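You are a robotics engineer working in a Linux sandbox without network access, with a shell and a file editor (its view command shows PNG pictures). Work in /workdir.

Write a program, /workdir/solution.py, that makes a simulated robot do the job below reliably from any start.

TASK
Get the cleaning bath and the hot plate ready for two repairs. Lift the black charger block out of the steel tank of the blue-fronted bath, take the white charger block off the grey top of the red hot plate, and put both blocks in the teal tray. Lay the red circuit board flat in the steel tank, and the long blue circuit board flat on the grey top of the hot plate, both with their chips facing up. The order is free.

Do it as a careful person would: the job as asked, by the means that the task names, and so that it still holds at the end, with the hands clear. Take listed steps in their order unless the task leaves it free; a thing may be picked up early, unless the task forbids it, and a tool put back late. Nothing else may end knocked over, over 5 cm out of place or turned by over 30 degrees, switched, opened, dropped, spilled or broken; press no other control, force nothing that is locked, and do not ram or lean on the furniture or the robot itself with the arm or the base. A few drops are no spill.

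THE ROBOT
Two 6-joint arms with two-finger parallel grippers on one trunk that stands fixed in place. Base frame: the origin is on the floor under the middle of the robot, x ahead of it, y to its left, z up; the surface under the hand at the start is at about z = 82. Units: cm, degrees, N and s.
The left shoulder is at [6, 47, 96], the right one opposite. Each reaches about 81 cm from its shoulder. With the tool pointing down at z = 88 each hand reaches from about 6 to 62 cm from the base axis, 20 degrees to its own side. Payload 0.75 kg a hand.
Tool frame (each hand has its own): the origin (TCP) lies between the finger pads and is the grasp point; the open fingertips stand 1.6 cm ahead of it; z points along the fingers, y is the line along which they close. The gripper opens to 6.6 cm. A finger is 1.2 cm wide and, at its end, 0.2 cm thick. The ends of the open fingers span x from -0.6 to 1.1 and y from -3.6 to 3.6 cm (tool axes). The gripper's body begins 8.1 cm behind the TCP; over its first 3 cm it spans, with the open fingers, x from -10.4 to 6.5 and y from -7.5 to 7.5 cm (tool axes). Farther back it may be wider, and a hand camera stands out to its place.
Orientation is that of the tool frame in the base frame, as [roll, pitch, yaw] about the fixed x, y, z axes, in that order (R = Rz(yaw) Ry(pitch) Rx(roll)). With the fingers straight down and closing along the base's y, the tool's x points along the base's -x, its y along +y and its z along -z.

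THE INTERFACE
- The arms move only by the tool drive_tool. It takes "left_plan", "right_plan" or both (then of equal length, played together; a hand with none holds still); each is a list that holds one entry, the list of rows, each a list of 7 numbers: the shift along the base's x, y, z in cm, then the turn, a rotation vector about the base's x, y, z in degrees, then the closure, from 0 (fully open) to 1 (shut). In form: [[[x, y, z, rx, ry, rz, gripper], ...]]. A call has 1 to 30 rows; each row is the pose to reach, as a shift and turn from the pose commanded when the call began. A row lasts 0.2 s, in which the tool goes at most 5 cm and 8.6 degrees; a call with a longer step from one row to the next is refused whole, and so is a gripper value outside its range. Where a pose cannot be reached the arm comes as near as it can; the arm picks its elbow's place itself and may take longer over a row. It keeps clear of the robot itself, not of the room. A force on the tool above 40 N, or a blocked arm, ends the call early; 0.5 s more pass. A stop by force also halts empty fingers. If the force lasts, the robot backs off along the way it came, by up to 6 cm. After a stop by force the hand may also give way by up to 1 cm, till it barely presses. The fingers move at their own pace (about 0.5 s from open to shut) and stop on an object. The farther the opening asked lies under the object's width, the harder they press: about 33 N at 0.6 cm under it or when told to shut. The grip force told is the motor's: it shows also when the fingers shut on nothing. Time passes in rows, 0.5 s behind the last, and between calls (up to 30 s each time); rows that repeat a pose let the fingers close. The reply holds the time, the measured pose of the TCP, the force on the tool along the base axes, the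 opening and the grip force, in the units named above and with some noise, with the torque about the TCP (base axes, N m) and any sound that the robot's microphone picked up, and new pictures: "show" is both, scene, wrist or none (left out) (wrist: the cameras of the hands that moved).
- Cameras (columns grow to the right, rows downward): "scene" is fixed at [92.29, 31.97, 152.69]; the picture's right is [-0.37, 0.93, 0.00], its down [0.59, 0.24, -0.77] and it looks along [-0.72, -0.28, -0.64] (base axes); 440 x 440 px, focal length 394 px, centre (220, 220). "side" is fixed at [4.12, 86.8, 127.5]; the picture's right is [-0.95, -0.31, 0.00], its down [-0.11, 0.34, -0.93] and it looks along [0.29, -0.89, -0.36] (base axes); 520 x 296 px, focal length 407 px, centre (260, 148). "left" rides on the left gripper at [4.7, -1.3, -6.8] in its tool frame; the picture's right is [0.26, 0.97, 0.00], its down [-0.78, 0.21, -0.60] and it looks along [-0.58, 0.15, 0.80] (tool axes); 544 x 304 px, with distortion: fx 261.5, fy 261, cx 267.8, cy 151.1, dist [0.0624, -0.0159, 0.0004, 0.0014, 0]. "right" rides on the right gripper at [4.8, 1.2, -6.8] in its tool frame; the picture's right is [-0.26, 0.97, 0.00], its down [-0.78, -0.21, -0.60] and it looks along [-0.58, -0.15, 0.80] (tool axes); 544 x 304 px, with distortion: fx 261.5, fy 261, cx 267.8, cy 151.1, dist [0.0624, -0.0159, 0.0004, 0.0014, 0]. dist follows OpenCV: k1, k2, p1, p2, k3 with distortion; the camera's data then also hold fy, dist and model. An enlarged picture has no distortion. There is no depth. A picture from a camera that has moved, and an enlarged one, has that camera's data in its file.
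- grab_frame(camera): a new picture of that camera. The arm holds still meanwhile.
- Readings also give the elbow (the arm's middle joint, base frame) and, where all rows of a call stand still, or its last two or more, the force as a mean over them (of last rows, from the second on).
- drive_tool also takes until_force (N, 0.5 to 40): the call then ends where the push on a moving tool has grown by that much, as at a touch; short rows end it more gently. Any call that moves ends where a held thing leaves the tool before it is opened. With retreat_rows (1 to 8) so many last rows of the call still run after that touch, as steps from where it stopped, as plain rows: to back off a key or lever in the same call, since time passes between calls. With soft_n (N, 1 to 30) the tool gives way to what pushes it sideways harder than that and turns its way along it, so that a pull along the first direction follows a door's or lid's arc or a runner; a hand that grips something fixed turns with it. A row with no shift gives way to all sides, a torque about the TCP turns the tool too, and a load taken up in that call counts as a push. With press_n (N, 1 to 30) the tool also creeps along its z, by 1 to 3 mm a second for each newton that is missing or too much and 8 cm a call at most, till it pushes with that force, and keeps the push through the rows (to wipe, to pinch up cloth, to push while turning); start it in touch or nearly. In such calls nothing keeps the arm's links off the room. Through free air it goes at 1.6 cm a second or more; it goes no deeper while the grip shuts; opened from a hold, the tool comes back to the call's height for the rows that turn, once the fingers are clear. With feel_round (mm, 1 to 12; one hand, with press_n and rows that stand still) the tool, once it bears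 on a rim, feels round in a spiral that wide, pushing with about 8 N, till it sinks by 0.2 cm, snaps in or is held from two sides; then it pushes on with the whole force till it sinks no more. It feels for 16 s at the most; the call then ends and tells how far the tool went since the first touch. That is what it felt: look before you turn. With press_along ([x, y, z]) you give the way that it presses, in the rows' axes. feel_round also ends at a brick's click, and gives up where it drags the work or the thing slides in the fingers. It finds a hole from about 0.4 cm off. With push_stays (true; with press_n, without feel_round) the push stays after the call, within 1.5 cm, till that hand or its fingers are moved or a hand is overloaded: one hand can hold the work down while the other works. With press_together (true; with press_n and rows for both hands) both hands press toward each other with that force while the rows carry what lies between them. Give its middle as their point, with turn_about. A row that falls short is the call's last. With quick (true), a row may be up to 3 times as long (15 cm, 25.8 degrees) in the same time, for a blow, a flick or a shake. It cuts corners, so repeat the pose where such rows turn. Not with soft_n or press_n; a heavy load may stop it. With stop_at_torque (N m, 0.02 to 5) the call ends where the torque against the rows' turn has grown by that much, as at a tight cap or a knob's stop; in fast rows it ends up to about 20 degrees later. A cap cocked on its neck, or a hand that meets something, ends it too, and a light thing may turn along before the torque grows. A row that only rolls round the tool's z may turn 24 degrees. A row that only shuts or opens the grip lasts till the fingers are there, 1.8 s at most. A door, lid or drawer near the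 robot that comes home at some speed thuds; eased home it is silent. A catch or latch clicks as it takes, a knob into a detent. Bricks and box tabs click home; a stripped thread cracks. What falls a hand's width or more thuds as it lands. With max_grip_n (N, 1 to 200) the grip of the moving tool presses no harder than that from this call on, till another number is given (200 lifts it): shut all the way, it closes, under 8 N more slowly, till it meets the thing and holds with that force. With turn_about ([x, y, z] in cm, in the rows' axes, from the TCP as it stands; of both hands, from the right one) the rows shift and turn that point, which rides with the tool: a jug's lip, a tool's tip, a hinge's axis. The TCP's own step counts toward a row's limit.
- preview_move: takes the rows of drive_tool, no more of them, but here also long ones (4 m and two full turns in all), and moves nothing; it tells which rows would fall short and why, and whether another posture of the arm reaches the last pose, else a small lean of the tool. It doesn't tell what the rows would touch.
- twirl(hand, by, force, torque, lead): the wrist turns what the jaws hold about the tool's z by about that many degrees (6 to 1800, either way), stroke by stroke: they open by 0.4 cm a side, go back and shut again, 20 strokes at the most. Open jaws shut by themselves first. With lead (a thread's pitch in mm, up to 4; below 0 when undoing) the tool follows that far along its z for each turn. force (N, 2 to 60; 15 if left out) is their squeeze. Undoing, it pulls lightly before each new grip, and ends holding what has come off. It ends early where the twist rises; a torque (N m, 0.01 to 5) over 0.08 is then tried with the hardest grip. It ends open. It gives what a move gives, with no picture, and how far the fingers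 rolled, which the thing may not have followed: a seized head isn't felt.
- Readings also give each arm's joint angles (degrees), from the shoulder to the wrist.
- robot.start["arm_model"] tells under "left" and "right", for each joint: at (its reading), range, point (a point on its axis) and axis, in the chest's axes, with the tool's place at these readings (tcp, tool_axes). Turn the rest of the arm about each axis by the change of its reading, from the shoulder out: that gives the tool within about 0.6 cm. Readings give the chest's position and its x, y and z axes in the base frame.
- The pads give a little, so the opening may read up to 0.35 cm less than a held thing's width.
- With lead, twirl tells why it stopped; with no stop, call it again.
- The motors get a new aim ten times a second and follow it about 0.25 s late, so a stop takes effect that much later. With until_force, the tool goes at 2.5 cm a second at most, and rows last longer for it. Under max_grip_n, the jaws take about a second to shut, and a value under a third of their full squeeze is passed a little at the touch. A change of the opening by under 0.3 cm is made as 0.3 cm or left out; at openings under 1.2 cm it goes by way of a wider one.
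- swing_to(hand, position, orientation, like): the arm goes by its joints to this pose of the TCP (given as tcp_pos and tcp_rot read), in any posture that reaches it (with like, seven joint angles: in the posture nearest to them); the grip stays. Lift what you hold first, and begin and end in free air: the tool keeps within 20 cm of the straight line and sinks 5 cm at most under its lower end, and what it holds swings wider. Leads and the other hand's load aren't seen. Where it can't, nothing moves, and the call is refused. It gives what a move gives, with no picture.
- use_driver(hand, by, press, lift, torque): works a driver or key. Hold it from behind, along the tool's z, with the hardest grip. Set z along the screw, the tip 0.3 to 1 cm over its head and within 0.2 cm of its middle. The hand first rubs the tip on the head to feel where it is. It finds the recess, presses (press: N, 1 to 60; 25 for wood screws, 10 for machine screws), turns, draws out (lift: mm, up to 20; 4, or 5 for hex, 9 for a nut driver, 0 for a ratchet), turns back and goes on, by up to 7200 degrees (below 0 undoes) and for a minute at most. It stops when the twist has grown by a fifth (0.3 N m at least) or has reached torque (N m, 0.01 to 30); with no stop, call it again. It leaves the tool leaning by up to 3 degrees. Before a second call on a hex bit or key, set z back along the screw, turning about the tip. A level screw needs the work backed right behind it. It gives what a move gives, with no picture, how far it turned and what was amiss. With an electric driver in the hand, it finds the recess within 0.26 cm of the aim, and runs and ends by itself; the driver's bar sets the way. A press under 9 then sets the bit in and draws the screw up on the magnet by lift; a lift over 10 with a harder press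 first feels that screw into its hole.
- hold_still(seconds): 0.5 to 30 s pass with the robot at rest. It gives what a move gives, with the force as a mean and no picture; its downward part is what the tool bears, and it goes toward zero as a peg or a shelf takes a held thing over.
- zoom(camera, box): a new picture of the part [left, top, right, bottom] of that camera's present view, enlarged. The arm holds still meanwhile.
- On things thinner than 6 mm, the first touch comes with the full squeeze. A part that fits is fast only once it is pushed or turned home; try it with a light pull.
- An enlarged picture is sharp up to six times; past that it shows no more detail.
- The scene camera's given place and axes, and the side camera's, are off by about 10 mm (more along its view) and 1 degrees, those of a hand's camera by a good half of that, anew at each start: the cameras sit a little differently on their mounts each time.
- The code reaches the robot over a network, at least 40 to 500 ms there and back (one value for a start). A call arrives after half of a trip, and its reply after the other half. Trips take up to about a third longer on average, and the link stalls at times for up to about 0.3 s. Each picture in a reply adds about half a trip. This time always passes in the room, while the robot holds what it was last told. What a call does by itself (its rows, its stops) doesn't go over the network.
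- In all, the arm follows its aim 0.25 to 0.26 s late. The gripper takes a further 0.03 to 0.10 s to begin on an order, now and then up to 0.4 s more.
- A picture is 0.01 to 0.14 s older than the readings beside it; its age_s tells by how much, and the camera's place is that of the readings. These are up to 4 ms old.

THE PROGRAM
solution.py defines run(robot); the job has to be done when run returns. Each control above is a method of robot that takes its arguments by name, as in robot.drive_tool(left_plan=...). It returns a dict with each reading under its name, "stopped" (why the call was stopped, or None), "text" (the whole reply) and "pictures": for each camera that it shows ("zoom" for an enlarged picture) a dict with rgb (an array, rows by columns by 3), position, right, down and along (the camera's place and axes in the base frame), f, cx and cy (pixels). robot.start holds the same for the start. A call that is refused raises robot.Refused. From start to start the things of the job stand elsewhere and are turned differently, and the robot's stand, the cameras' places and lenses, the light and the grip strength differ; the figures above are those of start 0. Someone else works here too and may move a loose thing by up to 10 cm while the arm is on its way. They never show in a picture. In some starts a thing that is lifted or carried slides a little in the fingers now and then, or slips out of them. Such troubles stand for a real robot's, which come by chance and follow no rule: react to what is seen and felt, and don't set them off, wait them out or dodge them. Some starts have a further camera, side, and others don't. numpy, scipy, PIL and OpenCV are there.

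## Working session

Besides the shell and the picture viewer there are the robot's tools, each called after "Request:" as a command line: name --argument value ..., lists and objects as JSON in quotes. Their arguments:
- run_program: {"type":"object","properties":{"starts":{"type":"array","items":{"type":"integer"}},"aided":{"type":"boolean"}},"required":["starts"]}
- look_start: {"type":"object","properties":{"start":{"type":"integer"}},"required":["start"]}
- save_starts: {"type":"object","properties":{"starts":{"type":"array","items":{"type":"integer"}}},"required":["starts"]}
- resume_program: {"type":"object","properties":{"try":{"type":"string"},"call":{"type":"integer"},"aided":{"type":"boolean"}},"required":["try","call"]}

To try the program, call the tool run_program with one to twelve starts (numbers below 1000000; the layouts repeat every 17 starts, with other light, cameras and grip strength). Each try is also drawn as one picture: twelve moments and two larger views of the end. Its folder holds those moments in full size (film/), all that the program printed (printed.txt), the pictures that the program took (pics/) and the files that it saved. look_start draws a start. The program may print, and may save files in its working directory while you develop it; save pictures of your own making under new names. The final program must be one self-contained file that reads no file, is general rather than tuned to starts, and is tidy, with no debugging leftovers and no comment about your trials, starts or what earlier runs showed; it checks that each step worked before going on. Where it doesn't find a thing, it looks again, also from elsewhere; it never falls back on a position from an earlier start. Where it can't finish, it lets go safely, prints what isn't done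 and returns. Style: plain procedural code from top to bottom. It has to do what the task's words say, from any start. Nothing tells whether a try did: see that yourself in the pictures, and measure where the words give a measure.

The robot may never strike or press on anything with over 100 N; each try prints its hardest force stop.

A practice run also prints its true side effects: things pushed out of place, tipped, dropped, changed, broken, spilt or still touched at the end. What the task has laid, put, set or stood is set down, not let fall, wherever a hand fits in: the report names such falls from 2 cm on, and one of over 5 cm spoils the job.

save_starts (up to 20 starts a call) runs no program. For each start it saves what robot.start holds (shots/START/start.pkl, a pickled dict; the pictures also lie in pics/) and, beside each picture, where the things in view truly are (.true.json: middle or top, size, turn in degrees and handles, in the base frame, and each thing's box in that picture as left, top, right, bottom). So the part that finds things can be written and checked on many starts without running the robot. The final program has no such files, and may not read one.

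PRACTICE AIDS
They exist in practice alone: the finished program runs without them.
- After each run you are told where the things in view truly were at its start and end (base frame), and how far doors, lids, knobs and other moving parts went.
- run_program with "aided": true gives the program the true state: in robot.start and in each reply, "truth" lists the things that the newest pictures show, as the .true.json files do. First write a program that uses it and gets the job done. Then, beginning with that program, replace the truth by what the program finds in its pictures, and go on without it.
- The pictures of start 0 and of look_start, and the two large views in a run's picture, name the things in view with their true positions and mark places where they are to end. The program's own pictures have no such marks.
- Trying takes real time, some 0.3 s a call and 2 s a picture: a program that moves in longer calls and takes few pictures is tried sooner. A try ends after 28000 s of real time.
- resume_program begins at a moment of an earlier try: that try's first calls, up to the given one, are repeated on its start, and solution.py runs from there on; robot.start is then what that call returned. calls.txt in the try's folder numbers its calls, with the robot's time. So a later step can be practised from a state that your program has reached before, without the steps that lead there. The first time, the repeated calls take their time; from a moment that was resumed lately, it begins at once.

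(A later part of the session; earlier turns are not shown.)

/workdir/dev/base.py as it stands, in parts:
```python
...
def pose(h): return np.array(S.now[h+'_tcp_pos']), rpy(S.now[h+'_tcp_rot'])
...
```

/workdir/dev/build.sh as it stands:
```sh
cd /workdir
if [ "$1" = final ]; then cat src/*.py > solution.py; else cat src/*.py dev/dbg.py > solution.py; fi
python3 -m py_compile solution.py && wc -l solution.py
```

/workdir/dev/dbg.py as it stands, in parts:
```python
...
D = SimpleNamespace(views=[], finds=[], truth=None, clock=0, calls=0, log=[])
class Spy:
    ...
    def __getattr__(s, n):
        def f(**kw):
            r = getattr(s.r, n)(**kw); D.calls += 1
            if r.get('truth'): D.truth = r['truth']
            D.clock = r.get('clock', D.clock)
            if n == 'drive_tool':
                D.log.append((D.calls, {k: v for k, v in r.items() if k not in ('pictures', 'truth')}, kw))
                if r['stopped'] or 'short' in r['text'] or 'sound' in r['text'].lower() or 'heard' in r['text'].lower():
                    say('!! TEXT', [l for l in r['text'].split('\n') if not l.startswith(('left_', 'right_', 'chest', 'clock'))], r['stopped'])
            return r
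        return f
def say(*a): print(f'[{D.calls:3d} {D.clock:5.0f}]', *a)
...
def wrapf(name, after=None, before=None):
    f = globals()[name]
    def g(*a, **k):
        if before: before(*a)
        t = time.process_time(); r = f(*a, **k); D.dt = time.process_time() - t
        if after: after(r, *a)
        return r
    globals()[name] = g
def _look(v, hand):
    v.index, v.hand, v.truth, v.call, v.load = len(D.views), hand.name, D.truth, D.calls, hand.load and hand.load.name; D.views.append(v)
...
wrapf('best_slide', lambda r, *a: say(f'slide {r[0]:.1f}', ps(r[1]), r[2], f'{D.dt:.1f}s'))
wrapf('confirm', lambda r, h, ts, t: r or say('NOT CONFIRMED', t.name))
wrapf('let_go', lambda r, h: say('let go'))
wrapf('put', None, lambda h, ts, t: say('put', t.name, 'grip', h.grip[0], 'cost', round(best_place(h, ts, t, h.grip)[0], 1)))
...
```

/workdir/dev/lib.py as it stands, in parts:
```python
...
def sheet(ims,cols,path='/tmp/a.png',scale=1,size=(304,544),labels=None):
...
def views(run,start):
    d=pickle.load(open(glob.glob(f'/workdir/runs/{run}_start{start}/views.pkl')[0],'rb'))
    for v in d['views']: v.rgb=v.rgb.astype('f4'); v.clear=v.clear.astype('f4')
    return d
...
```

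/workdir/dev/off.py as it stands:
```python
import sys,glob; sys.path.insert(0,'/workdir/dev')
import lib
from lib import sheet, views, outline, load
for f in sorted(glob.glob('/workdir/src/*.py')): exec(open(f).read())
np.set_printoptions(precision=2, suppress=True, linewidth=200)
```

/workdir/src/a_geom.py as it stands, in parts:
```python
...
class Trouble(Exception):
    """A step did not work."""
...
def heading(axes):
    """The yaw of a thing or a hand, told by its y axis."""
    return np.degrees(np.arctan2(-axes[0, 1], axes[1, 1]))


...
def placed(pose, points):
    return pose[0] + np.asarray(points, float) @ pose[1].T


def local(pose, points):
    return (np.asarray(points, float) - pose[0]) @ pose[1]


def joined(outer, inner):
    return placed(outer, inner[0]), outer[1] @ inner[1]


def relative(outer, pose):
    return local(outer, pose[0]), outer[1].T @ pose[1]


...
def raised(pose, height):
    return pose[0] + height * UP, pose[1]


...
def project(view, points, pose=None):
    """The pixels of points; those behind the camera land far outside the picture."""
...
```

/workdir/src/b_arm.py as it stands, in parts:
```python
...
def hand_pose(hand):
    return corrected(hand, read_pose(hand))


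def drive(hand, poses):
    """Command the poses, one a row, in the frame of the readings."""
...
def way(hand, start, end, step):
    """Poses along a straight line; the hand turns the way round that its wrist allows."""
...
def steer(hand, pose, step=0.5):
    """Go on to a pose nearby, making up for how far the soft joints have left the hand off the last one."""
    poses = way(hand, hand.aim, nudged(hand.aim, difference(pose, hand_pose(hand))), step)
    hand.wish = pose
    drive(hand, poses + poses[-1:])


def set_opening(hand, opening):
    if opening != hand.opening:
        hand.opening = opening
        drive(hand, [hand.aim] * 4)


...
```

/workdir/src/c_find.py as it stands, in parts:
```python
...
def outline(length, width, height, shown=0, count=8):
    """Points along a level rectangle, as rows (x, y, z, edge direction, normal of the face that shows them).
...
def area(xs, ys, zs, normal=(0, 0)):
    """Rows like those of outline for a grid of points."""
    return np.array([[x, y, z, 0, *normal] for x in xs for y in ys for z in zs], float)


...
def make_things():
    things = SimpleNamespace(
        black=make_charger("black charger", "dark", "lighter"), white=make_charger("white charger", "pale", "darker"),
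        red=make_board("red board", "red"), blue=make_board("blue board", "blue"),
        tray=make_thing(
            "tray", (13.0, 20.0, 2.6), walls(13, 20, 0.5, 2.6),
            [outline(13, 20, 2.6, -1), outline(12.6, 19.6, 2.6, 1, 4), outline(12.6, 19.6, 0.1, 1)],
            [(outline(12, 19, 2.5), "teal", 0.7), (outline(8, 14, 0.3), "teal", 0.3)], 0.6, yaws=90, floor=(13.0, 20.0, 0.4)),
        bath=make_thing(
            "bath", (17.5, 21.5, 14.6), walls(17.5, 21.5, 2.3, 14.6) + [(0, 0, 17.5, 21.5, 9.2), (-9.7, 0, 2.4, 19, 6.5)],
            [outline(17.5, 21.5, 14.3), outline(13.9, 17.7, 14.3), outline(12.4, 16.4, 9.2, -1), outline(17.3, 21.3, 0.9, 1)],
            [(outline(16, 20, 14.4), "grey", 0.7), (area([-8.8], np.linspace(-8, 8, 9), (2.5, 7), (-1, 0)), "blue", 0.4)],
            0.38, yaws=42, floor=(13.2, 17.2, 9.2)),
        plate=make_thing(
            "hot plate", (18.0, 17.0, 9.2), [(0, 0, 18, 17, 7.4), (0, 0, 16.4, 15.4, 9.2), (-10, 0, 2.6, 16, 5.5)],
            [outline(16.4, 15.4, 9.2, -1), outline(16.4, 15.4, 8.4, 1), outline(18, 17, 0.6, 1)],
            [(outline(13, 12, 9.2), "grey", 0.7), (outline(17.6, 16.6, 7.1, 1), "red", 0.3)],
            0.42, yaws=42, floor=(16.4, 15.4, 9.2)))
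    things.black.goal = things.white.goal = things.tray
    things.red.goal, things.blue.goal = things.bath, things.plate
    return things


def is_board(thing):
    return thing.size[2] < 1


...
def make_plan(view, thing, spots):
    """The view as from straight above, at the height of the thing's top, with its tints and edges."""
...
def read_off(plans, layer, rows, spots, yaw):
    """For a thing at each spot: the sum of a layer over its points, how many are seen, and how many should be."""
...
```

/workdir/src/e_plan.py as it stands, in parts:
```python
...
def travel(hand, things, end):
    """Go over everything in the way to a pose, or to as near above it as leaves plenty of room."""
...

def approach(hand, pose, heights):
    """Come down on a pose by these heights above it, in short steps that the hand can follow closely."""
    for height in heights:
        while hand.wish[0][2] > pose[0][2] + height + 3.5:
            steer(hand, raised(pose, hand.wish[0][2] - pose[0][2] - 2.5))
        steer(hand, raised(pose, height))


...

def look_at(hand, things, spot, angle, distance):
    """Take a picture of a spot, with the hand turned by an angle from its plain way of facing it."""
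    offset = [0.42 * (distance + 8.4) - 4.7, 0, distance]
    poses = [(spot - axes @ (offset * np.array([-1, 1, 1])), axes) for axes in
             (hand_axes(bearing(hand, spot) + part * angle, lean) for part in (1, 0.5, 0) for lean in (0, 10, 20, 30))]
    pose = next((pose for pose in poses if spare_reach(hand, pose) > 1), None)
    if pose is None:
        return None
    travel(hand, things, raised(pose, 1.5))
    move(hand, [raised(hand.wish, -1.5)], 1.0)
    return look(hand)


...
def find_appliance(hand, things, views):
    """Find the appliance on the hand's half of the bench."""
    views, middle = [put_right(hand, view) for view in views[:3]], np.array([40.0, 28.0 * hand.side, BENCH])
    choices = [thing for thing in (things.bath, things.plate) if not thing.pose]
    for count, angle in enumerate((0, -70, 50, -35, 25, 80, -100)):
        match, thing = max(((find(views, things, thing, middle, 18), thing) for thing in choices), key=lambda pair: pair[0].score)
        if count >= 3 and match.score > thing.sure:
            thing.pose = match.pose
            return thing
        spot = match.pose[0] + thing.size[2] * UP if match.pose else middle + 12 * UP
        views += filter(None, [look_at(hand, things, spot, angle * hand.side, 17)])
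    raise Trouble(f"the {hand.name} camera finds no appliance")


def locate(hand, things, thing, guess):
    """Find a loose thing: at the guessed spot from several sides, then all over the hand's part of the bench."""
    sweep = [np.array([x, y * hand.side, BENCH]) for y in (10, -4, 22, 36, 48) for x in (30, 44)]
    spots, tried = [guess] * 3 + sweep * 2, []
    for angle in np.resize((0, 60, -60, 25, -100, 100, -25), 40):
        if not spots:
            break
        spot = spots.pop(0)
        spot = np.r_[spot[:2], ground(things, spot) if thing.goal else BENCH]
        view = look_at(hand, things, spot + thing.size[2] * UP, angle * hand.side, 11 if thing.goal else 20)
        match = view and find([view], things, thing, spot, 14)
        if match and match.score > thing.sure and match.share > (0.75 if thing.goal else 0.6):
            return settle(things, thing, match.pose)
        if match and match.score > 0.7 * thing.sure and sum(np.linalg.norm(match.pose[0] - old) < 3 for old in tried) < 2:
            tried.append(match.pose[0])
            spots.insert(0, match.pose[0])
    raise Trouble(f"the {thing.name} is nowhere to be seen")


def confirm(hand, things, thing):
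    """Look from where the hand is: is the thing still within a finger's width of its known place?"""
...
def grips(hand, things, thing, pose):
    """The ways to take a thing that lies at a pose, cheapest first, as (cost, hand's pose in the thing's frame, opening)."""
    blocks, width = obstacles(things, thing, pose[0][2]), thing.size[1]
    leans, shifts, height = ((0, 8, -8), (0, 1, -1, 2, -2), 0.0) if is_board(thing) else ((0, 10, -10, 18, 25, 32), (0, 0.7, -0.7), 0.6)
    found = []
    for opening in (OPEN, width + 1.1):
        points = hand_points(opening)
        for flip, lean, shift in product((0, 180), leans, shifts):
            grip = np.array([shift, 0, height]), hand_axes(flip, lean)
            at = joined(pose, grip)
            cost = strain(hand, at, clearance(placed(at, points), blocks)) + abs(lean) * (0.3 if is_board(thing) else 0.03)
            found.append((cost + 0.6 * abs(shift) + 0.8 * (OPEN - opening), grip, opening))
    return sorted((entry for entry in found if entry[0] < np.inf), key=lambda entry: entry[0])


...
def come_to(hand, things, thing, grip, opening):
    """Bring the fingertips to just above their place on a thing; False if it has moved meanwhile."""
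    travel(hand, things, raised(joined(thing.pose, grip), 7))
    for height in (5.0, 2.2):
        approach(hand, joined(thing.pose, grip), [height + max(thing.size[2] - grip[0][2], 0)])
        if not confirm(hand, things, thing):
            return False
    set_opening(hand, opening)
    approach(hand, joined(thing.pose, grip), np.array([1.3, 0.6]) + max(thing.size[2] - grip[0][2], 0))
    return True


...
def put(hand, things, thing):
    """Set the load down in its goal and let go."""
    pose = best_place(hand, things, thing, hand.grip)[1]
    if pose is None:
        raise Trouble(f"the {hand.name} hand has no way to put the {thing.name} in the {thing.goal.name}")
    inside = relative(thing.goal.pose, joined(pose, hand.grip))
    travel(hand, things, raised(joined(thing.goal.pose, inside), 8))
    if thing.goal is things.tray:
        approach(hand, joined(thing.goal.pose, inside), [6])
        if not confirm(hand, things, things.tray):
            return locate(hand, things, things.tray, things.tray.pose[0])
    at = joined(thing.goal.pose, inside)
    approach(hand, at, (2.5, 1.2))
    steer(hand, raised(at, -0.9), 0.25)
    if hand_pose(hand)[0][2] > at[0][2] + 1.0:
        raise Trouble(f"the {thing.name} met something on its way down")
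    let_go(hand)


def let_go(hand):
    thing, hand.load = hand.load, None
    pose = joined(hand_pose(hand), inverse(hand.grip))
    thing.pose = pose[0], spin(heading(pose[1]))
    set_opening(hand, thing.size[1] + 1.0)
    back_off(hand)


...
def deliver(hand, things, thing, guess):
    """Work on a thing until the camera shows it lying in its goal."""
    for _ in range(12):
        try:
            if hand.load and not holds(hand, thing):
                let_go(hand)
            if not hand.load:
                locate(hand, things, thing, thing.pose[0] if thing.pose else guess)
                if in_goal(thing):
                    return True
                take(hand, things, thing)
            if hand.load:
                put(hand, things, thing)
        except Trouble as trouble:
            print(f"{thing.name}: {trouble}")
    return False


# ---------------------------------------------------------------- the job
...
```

View /workdir/runs/008_start1/film.png

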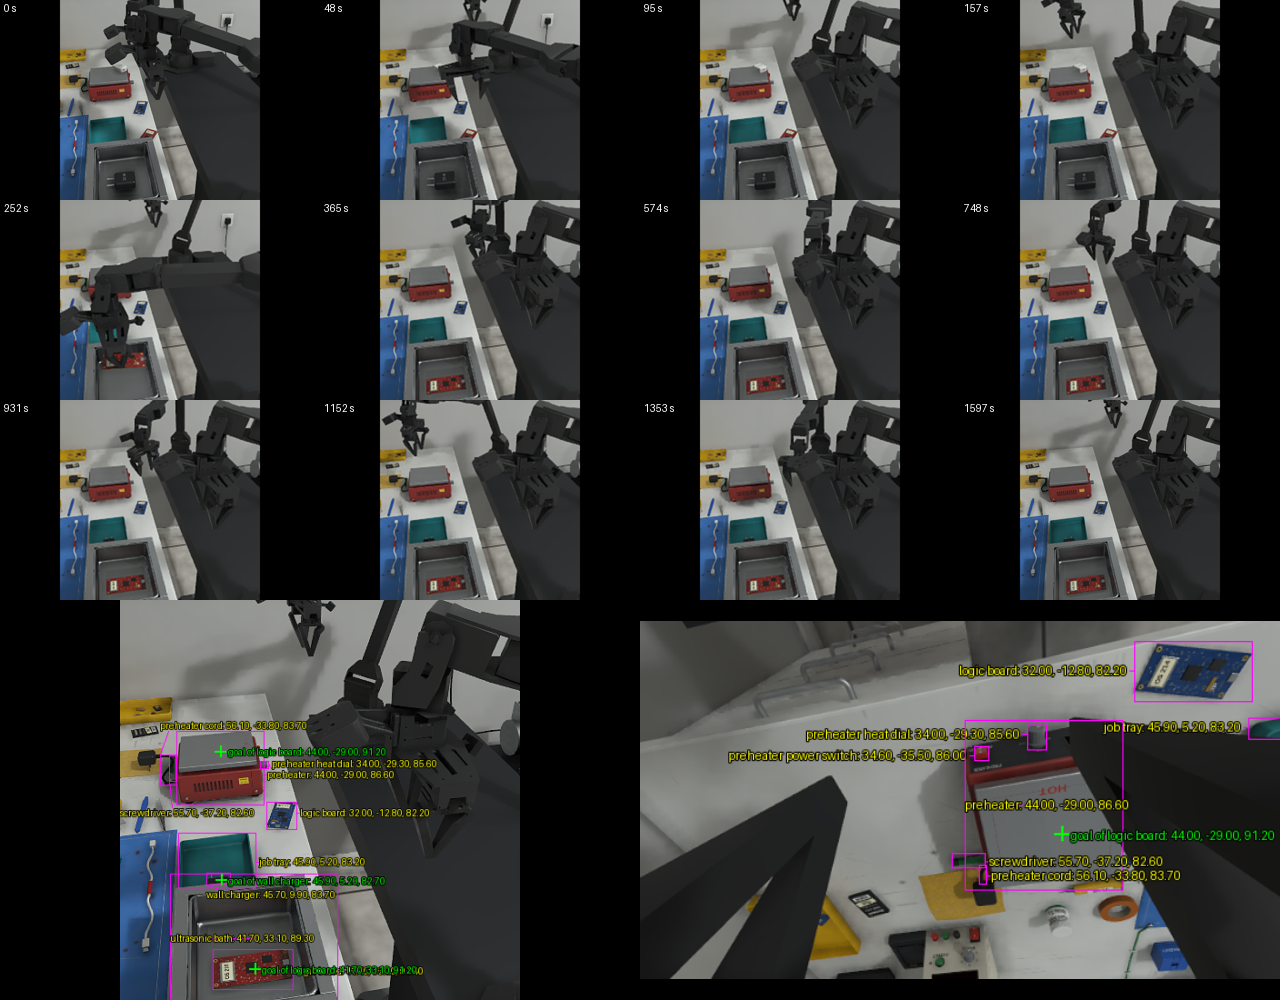

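```bash
cd /workdir && grep -n -B4 -A6 "TEXT\|stopped" runs/008_start1/printed.txt | cut -c1-330 | head -60; grep -n "travel right" runs/008_start1/printed.txt | awk '{print $NF}' | uniq -c | head -30
cat > /tmp/mk.py <<'E'
exec(open('dev/off.py').read())
d=views('008',1); V=d['views']
I=[26,27,28,31,32,37,38,39,40,41,42,43]
sheet([outline(V[i]) for i in I],3,'/tmp/a.png',0.9,labels=I)
E
python3 /tmp/mk.py
```

```text
172-[212   423]   find tray v[52] r14 0.00/0.00 None 0.0s
173-[213   430]     travel right (23.3,-50.8,106.1|23) -> (23.3,-50.8,106.1|23) err [ 0.24  0.01  0.5   1.12  0.43 -0.23] gap 3.9
174-[215   431]   find tray v[53] r14 0.00/0.00 None 0.0s
175-[216   434]     travel right (36.8,-47.8,106.1|-2) -> (36.8,-47.8,106.1|-2) err [-0.27 -0.08  0.31  0.87  0.23  0.23] gap 3.9
176:[217   436] !! TEXT ["right joints allow a turn about the tool's z of: [170.0, -170.0]", 'heard: thud, thud', 'stopped in row 3 (right hand): the held thing left the tool; the commanded pose is now the measured one'] stopped in row 3 (right hand): the held thing left the tool; the commanded pose is now the measured one
177:white charger: the right hand was stopped: stopped in row 3 (right hand): the held thing left the tool; the commanded pose is now the measured one
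178-[218   437]     opening 5.0 gap 4.99 0.1 (36.7,-47.9,105.2|-1)
179-[220   441]     opening 6.6 gap 6.59 0.0 (36.7,-47.8,111.3|-1)
180-[220   441] let go
181-[221   444]     travel right (33.1,-47.7,97.1|-2) -> (33.1,-47.7,111.1|-2) err [ 0.45 -0.02 -0.16  0.3   0.25  0.25] gap 6.59
182-[223   445]   find white charger v[54] r14 0.41/0.76 (38.6,-36.4,91.2|-1) 0.7s
183-[225   451]     travel right (36.1,-34.1,106.3|-42) -> (36.1,-34.1,106.3|-42) err [-0.02 -0.06  0.54 -0.83 -0.37  0.31] gap 6.59
     18 6.59
     16 3.9
    141 6.59Traceback (most recent call last):
  File "/tmp/mk.py", line 4, in <module>
    sheet([outline(V[i]) for i in I],3,'/tmp/a.png',0.9,labels=I)
           ~~~~~~~^^^^^^
TypeError: outline() missing 2 required positional arguments: 'width' and 'height'
```

View /tmp/a.png

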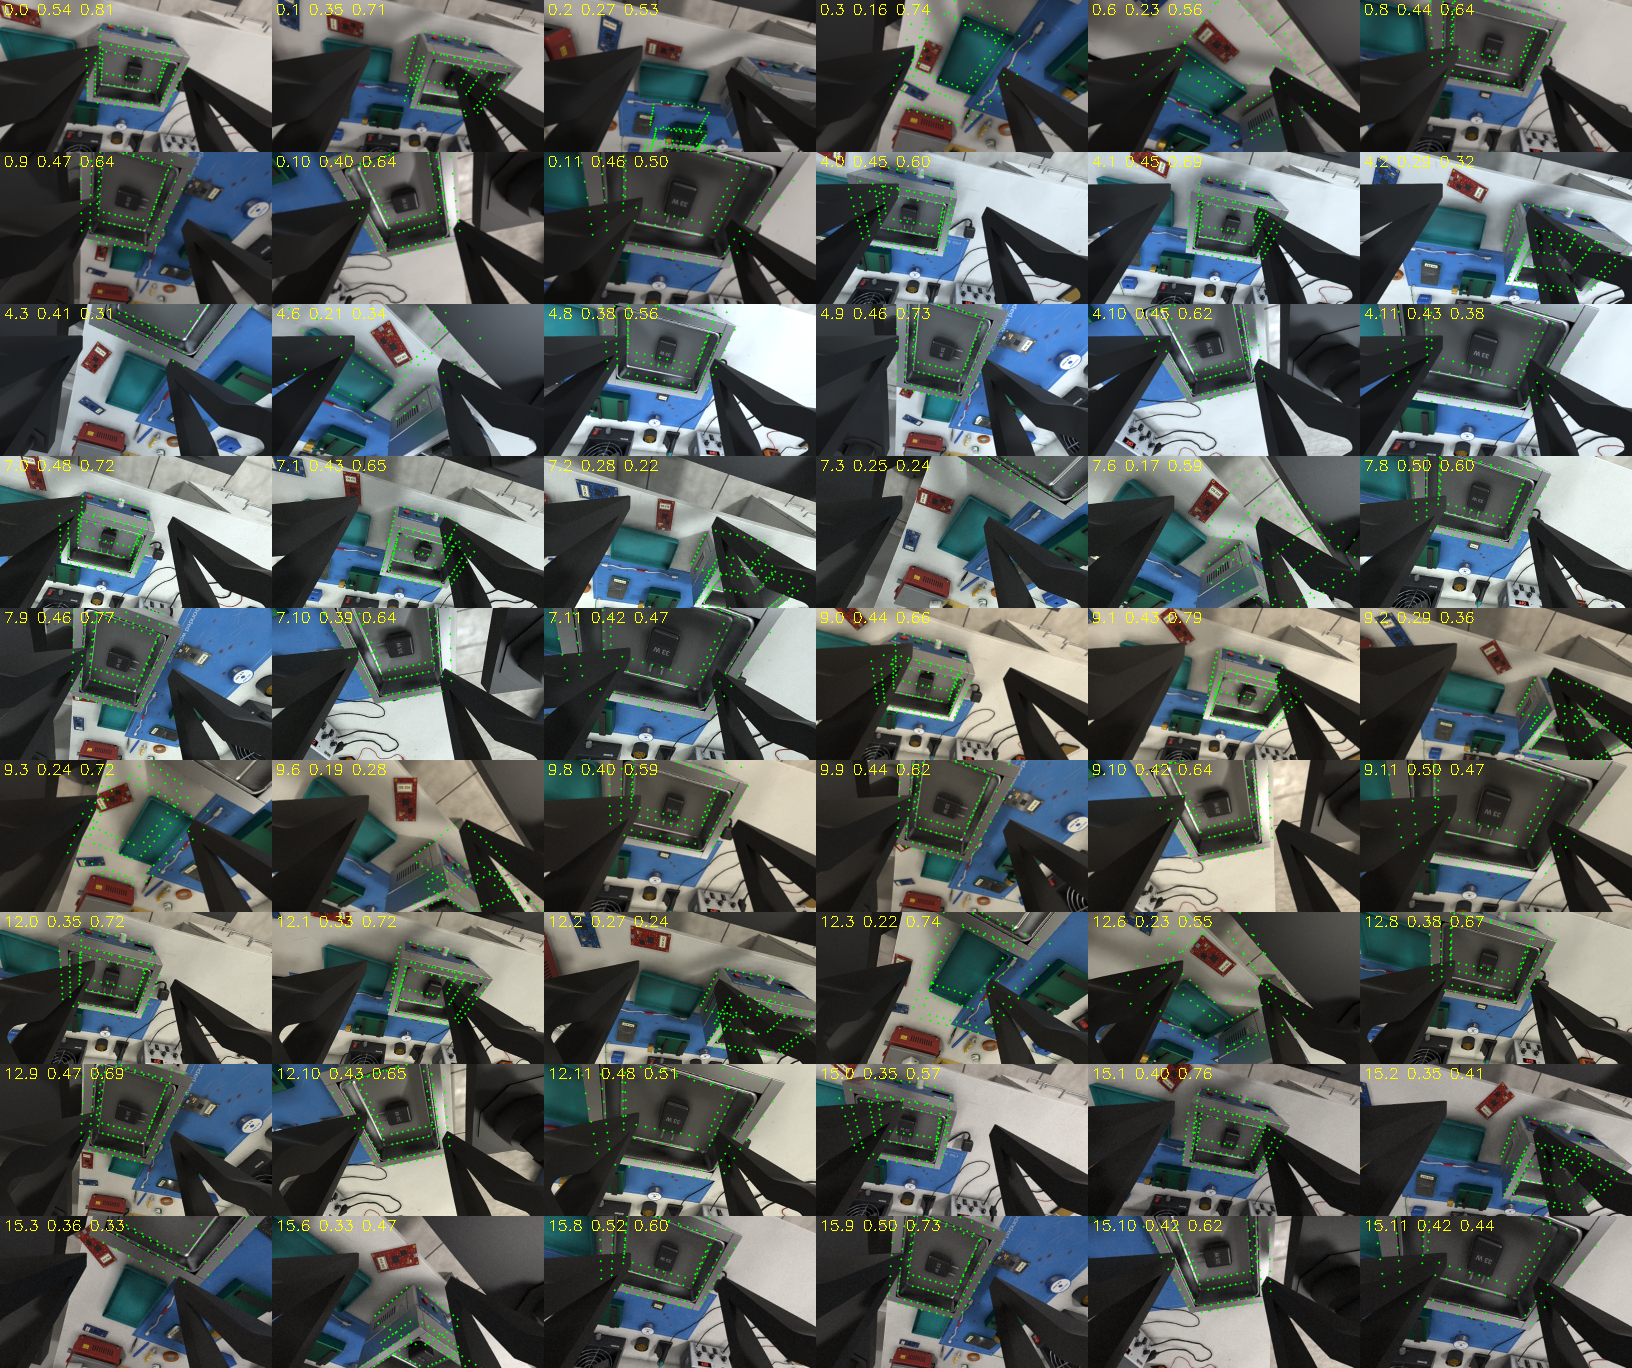

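```bash
cd /workdir && sed -i 's/from lib import sheet, views, outline, load/from lib import sheet, views, outline as masked, load/' dev/off.py && cat > /tmp/mk.py <<'E'
exec(open('dev/off.py').read())
d=views('008',1); V=d['views']
I=[27,28,32,37,38,39,40,42,45,48,51,53]
sheet([masked(V[i]) for i in I],3,'/tmp/a.png',0.8,labels=I)
for i in range(38,56):
    v=V[i]; c=[t for t in v.truth if t['name']=='wall charger' and t['centre'][1]<5]
    print(i,[ (local(v.reading,t['centre']),t['tilt']) for t in c])
E
python3 /tmp/mk.py
```

```text
38 [(array([1.07, 0.62, 2.79]), 0)]
39 [(array([-0.29,  0.22, -0.73]), 2)]
40 [(array([-0.44,  0.09, -0.92]), 16)]
41 [(array([-0.53,  0.24, -1.08]), 6)]
42 [(array([-0.24,  0.03, -0.81]), 4)]
43 [(array([-0.45,  0.2 , -0.67]), 6)]
44 [(array([0.46, 0.12, 0.47]), 1)]
45 [(array([0.16, 0.27, 0.12]), 29)]
46 [(array([ 0.25, -0.09,  0.2 ]), 29)]
47 [(array([ 0.1 , -0.04,  0.16]), 31)]
48 [(array([-0.04,  0.21,  0.01]), 11)]
49 [(array([ 0.59, -0.15,  0.15]), 29)]
50 [(array([ 0.05, -0.01,  0.17]), 29)]
51 [(array([0.69, 0.11, 0.4 ]), 28)]
52 [(array([0.07, 0.34, 1.47]), 28)]
53 [(array([ 0.56, -0.44,  1.35]), 28)]
54 [(array([ 12.  ,   5.6 , 107.91]), 0)]
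55 [(array([  5.53, -12.73, 103.42]), 0)]
```

View /tmp/a.png

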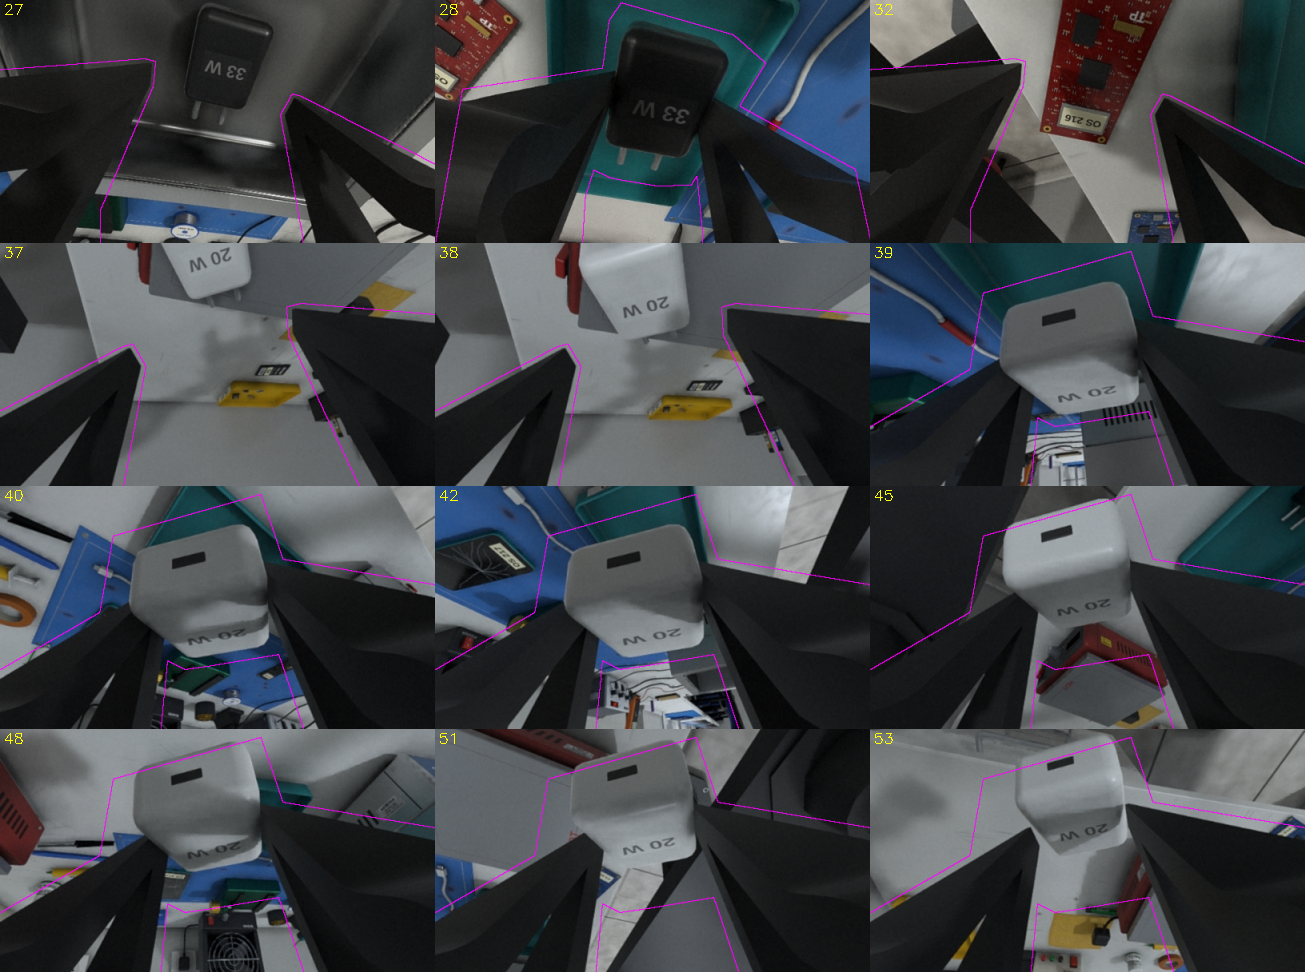

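```bash
cd /workdir && cat >> dev/off.py <<'E'
import copy,time,pickle
TH=make_things(); BY={t.name:t for t in vars(TH).values()}
def replay(d,f):
    vs=[]
    for i,p in f['views']:
        v=copy.copy(d['views'][i]); v.pose=p; vs.append(v)
    for k,p in f['poses'].items(): getattr(TH,k).pose=p
    return vs,BY[f['thing']]
def draw(v,th,pose,z=1):
    im=cv2.resize(v.rgb.astype('u1'),None,fx=z,fy=z,interpolation=cv2.INTER_CUBIC)
    if pose is None: return im
    W=placed(pose,th.edges[:,:3]); N=np.c_[th.edges[:,4:],0*th.edges[:,0]]@pose[1].T
    for p,w,n in zip(project(v,W),W,N):
        if (v.pose[0]-w)@n>=0: cv2.circle(im,tuple(int(round((a+.5)*z-.5)) for a in p),1+(z>1.5),(0,255,0) if not n.any() else (255,255,0),-1)
    return im
def parts(vs,th,pose):
    sp=pose[0][None]; pl=[make_plan(v,th,sp) for v in vs]; y=heading(pose[1]); out=[]
    for lay,rows in [('sharp',th.edges[i:i+32]) for i in range(0,len(th.edges),32)]+[(t,r) for r,t,_ in th.patches]+[(t,r) for r,t in th.marks]:
        a,b,c=read_off(pl,lay,rows,sp,y)[:,0]; out.append(f'{lay} {a/max(b,1):.2f} ({b:.0f}/{c:.0f})')
    return ' '.join(out)
E
cat > /tmp/mk.py <<'E'
exec(open('dev/off.py').read())
ims=[]
for s in (0,2,10,1):
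    d=views('008',s); f=[f for f in d['finds'] if f['thing']=='bath'][3]
    vs,th=replay(d,f)
    for v in vs: print(s,v.index,parts([v],th,f['r'].pose))
    ims+=[draw(vs[k],th,f['r'].pose) for k in (1,3,4)]
sheet(ims,3,'/tmp/a.png',1)
E
python3 /tmp/mk.py
```

```text
0 0 sharp 0.33 (20/32) sharp 0.48 (27/32) sharp 0.31 (21/24) sharp 0.41 (8/8) grey 1.00 (23/32) blue 0.28 (18/18)
0 1 sharp 0.42 (25/32) sharp 0.74 (24/32) sharp 0.25 (10/16) sharp 0.49 (8/8) grey 1.00 (25/32) blue 0.22 (18/18)
0 2 sharp 0.42 (23/32) sharp 0.56 (19/32) sharp 0.09 (7/16) sharp 0.38 (16/16) grey 1.00 (21/32) blue 0.33 (18/18)
0 10 sharp 0.50 (18/32) sharp 0.80 (19/32) sharp 0.47 (20/24) sharp 0.00 (0/8) grey 1.00 (19/32) blue 0.00 (0/0)
0 11 sharp 0.52 (19/32) sharp 0.68 (20/32) sharp 0.38 (23/24) sharp 0.00 (0/8) grey 1.00 (19/32) blue 0.00 (0/0)
0 12 sharp 0.39 (21/32) sharp 0.74 (23/32) sharp 0.57 (19/24) sharp 0.00 (0/0) grey 1.00 (22/32) blue 0.00 (0/0)
2 0 sharp 0.42 (22/32) sharp 0.68 (24/32) sharp 0.42 (19/24) sharp 0.57 (8/8) grey 1.00 (23/32) blue 0.28 (18/18)
2 1 sharp 0.49 (24/32) sharp 0.56 (26/32) sharp 0.49 (20/24) sharp 0.55 (8/8) grey 1.00 (24/32) blue 0.22 (18/18)
2 2 sharp 0.67 (18/32) sharp 0.43 (18/32) sharp 0.21 (7/16) sharp 0.33 (16/16) grey 1.00 (18/32) blue 0.17 (18/18)
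2 9 sharp 0.59 (15/32) sharp 0.66 (20/32) sharp 0.48 (23/24) sharp 0.00 (0/8) grey 1.00 (17/32) blue 0.00 (0/18)
2 10 sharp 0.65 (18/32) sharp 0.67 (22/32) sharp 0.27 (22/24) sharp 0.00 (0/0) grey 1.00 (20/32) blue 0.00 (0/0)
2 11 sharp 0.45 (17/32) sharp 0.60 (21/32) sharp 0.54 (19/24) sharp 0.00 (0/0) grey 1.00 (19/32) blue 0.00 (0/0)
10 0 sharp 0.53 (24/32) sharp 0.64 (21/32) sharp 0.35 (15/24) sharp 0.48 (8/8) grey 1.00 (21/32) blue 0.22 (18/18)
10 1 sharp 0.51 (24/32) sharp 0.60 (29/32) sharp 0.60 (24/24) sharp 0.33 (8/8) grey 1.00 (27/32) blue 0.17 (18/18)
10 2 sharp 0.40 (24/32) sharp 0.55 (19/32) sharp 0.34 (8/16) sharp 0.38 (16/16) grey 1.00 (21/32) blue 0.17 (18/18)
10 9 sharp 0.46 (17/32) sharp 0.70 (23/32) sharp 0.46 (23/24) sharp 0.00 (0/8) grey 1.00 (21/32) blue 0.00 (0/18)
10 10 sharp 0.65 (18/32) sharp 0.56 (23/32) sharp 0.40 (23/24) sharp 0.00 (0/8) grey 1.00 (19/32) blue 0.00 (0/0)
10 11 sharp 0.51 (21/32) sharp 0.68 (24/32) sharp 0.64 (21/24) sharp 0.63 (3/8) grey 1.00 (22/32) blue 0.00 (7/18)
1 0 sharp 0.68 (22/32) sharp 0.65 (23/32) sharp 0.33 (18/24) sharp 0.48 (7/8) grey 1.00 (22/32) blue 0.47 (15/18)
1 1 sharp 0.64 (28/32) sharp 0.63 (31/32) sharp 0.38 (24/24) sharp 0.46 (8/8) grey 1.00 (29/32) blue 0.44 (18/18)
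1 2 sharp 0.69 (20/32) sharp 0.53 (20/32) sharp 0.14 (9/16) sharp 0.37 (14/16) grey 1.00 (20/32) blue 0.36 (11/18)
1 9 sharp 0.47 (16/32) sharp 0.73 (22/32) sharp 0.36 (21/24) sharp 0.00 (0/8) grey 1.00 (16/32) blue 0.00 (0/18)
1 10 sharp 0.72 (18/32) sharp 0.73 (20/32) sharp 0.35 (23/24) sharp 0.00 (0/8) grey 1.00 (18/32) blue 0.00 (0/0)
1 11 sharp 0.48 (20/32) sharp 0.62 (22/32) sharp 0.57 (18/24) sharp 0.00 (0/0) grey 1.00 (21/32) blue 0.00 (0/0)
```

View /tmp/a.png

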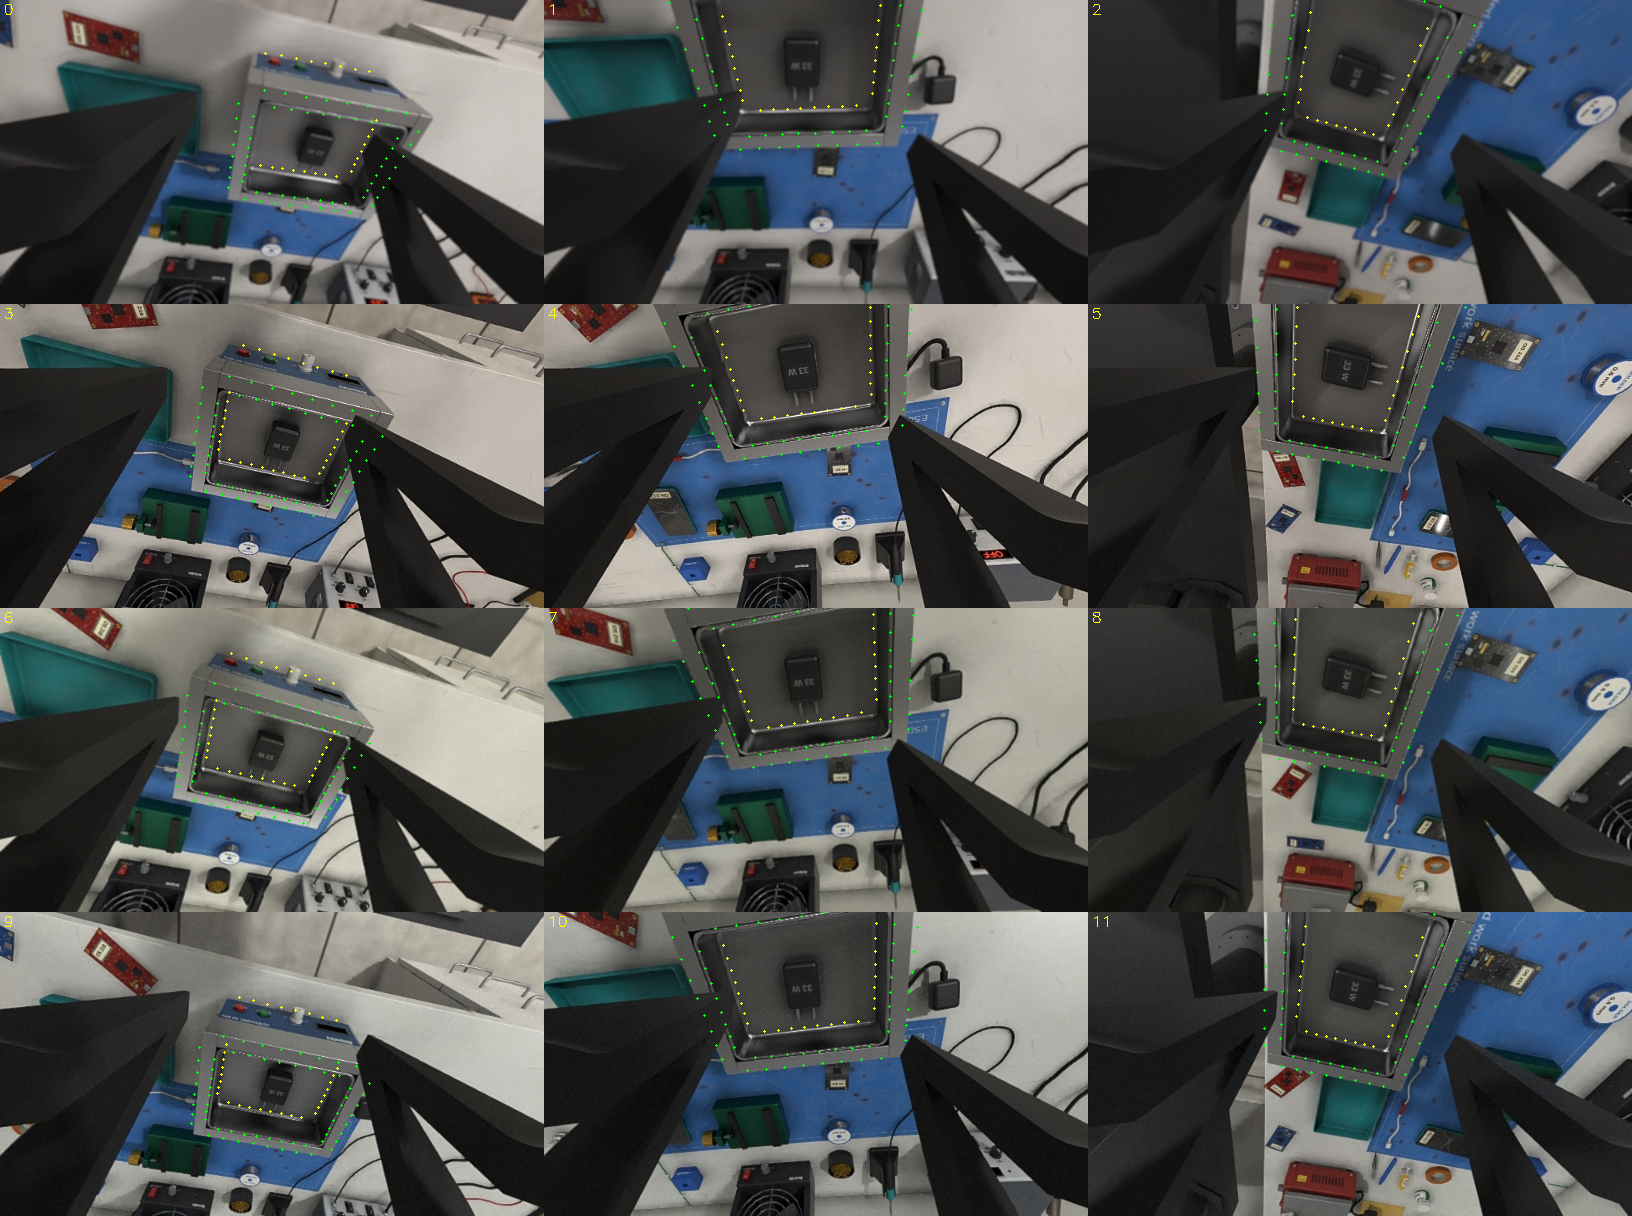

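```bash
cd /workdir && python3 - <<'E'
s=open('src/c_find.py').read()
s=s.replace('''            [(outline(16, 20, 14.4), "grey", 0.7), (area([-8.8], np.linspace(-8, 8, 9), (2.5, 7), (-1, 0)), "blue", 0.4)],
            0.38, yaws=42,''','''            [(outline(16, 20, 14.4), "grey", 0.7)], 0.36,
            [(area([-8.8], np.linspace(-8, 8, 9), (2.5, 4.5, 6.5), (-1, 0)), "blue")], yaws=42,''')
open('src/c_find.py','w').write(s)
s=open('src/e_plan.py').read()
s=s.replace('''def approach(hand, pose, heights):
    """Come down on a pose by these heights above it, in short steps that the hand can follow closely."""
    for height in heights:
        while hand.wish[0][2] > pose[0][2] + height + 3.5:
            steer(hand, raised(pose, hand.wish[0][2] - pose[0][2] - 2.5))
        steer(hand, raised(pose, height))
''','''def descend(hand, pose):
    """Come down to a pose in short steps, which the hand can follow closely."""
    while hand.wish[0][2] > pose[0][2] + 3.5:
        steer(hand, raised(pose, hand.wish[0][2] - pose[0][2] - 2.5))
    steer(hand, pose)


def touch_down(hand, lowest):
    """Sink until the hand lags behind its command, as it does when it bears on something."""
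    lag = hand_pose(hand)[0][2] - hand.aim[0][2]
    while hand.aim[0][2] + lag > lowest and hand_pose(hand)[0][2] - hand.aim[0][2] < lag + 0.45:
        drive(hand, way(hand, hand.aim, raised(hand.aim, -0.6), 0.3))
    hand.wish = np.r_[hand.wish[0][:2], hand_pose(hand)[0][2]], hand.wish[1]
''')
s=s.replace('''    offset = [0.42 * (distance + 8.4) - 4.7, 0, distance]
    poses = [(spot - axes @ (offset * np.array([-1, 1, 1])), axes) for axes in''','''    offset = [4.7 - slant * (distance + 8.4), 0, distance]
    poses = [(spot - axes @ offset, axes) for axes in''')
s=s.replace("def look_at(hand, things, spot, angle, distance):","def look_at(hand, things, spot, angle, distance, slant=0.44):")
s=s.replace("spot, angle * hand.side, 17)])","spot, angle * hand.side, 17, 0.6)])")
s=s.replace("11 if thing.goal else 20)","*((11, 0.46) if thing.goal else (20, 0.52)))")
s=s.replace('''    travel(hand, things, raised(joined(thing.pose, grip), 7))
    for height in (5.0, 2.2):
        approach(hand, joined(thing.pose, grip), [height + max(thing.size[2] - grip[0][2], 0)])
        if not confirm(hand, things, thing):
            return False
    set_opening(hand, opening)
    approach(hand, joined(thing.pose, grip), np.array([1.3, 0.6]) + max(thing.size[2] - grip[0][2], 0))
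    return True
''','''    def over(height):
        place, axes = joined(thing.pose, grip)
        return place + axes[:, 2] / axes[2, 2] * (height + thing.size[2] - grip[0][2]), axes

    travel(hand, things, over(7))
    for height in (4.5, 2.2):
        descend(hand, over(height))
        if not confirm(hand, things, thing):
            return False
    set_opening(hand, opening)
    for height in (1.2, 0.4):
        descend(hand, over(height))
    return True
''')
s=s.replace("(0, 0.7, -0.7), 0.6)","(0, 0.7, -0.7), 0.45)")
s=s.replace('''    inside = relative(thing.goal.pose, joined(pose, hand.grip))
    travel(hand, things, raised(joined(thing.goal.pose, inside), 8))
    if thing.goal is things.tray:
        approach(hand, joined(thing.goal.pose, inside), [6])
        if not confirm(hand, things, things.tray):
            return locate(hand, things, things.tray, things.tray.pose[0])
    at = joined(thing.goal.pose, inside)
    approach(hand, at, (2.5, 1.2))
    steer(hand, raised(at, -0.9), 0.25)
    if hand_pose(hand)[0][2] > at[0][2] + 1.0:
        raise Trouble(f"the {thing.name} met something on its way down")
    let_go(hand)
''','''    at = joined(pose, hand.grip)
    travel(hand, things, raised(at, 5))
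    descend(hand, raised(at, 3.8))
    descend(hand, raised(at, 1.2 if is_board(thing) else 2.4))
    touch_down(hand, at[0][2] - 1.5)
    if hand_pose(hand)[0][2] > at[0][2] + 2.2:
        raise Trouble(f"the {thing.name} met something on its way down")
    let_go(hand)
''')
s=s.replace('''    for _ in range(12):
        try:''','''    for _ in range(6):
        try:''')
s=s.replace('''            print(f"{thing.name}: {trouble}")
''','''            print(f"{thing.name}: {trouble}")
            if "nowhere" in str(trouble):
                break
''')
s=s.replace("for angle in np.resize((0, 60, -60, 25, -100, 100, -25), 40):","for angle in np.resize((0, 60, -60, 25, -100, 100, -25), 20):")
open('src/e_plan.py','w').write(s)
s=open('dev/dbg.py').read()
s=s.replace("wrapf('let_go'","wrapf('touch_down', lambda r, h, low: say('    touched at', round(hand_pose(h)[0][2] - low - 1.5, 2), 'F', h.reply[h.name + '_force']))\nwrapf('let_go'")
s=s.replace("say('!! TEXT', [l for l in r['text'].split('\\n') if not l.startswith(('left_', 'right_', 'chest', 'clock'))], r['stopped'])","say('!! TEXT', [l for l in r['text'].split('\\n') if not l.startswith(('left', 'right', 'chest', 'clock'))]); D.summary.append('!' + str(r['stopped'])[30:60])")
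s=s.replace("r or say('NOT CONFIRMED', t.name)","r or (say('NOT CONFIRMED', t.name), D.summary.append('moved? ' + t.name))")
s=s.replace("def _look(","wrapf('slide', lambda *a: D.summary.append('slid'))\ndef _look(")
open('dev/dbg.py','w').write(s)
E
sh dev/build.sh
```

```text
1003 solution.py
```

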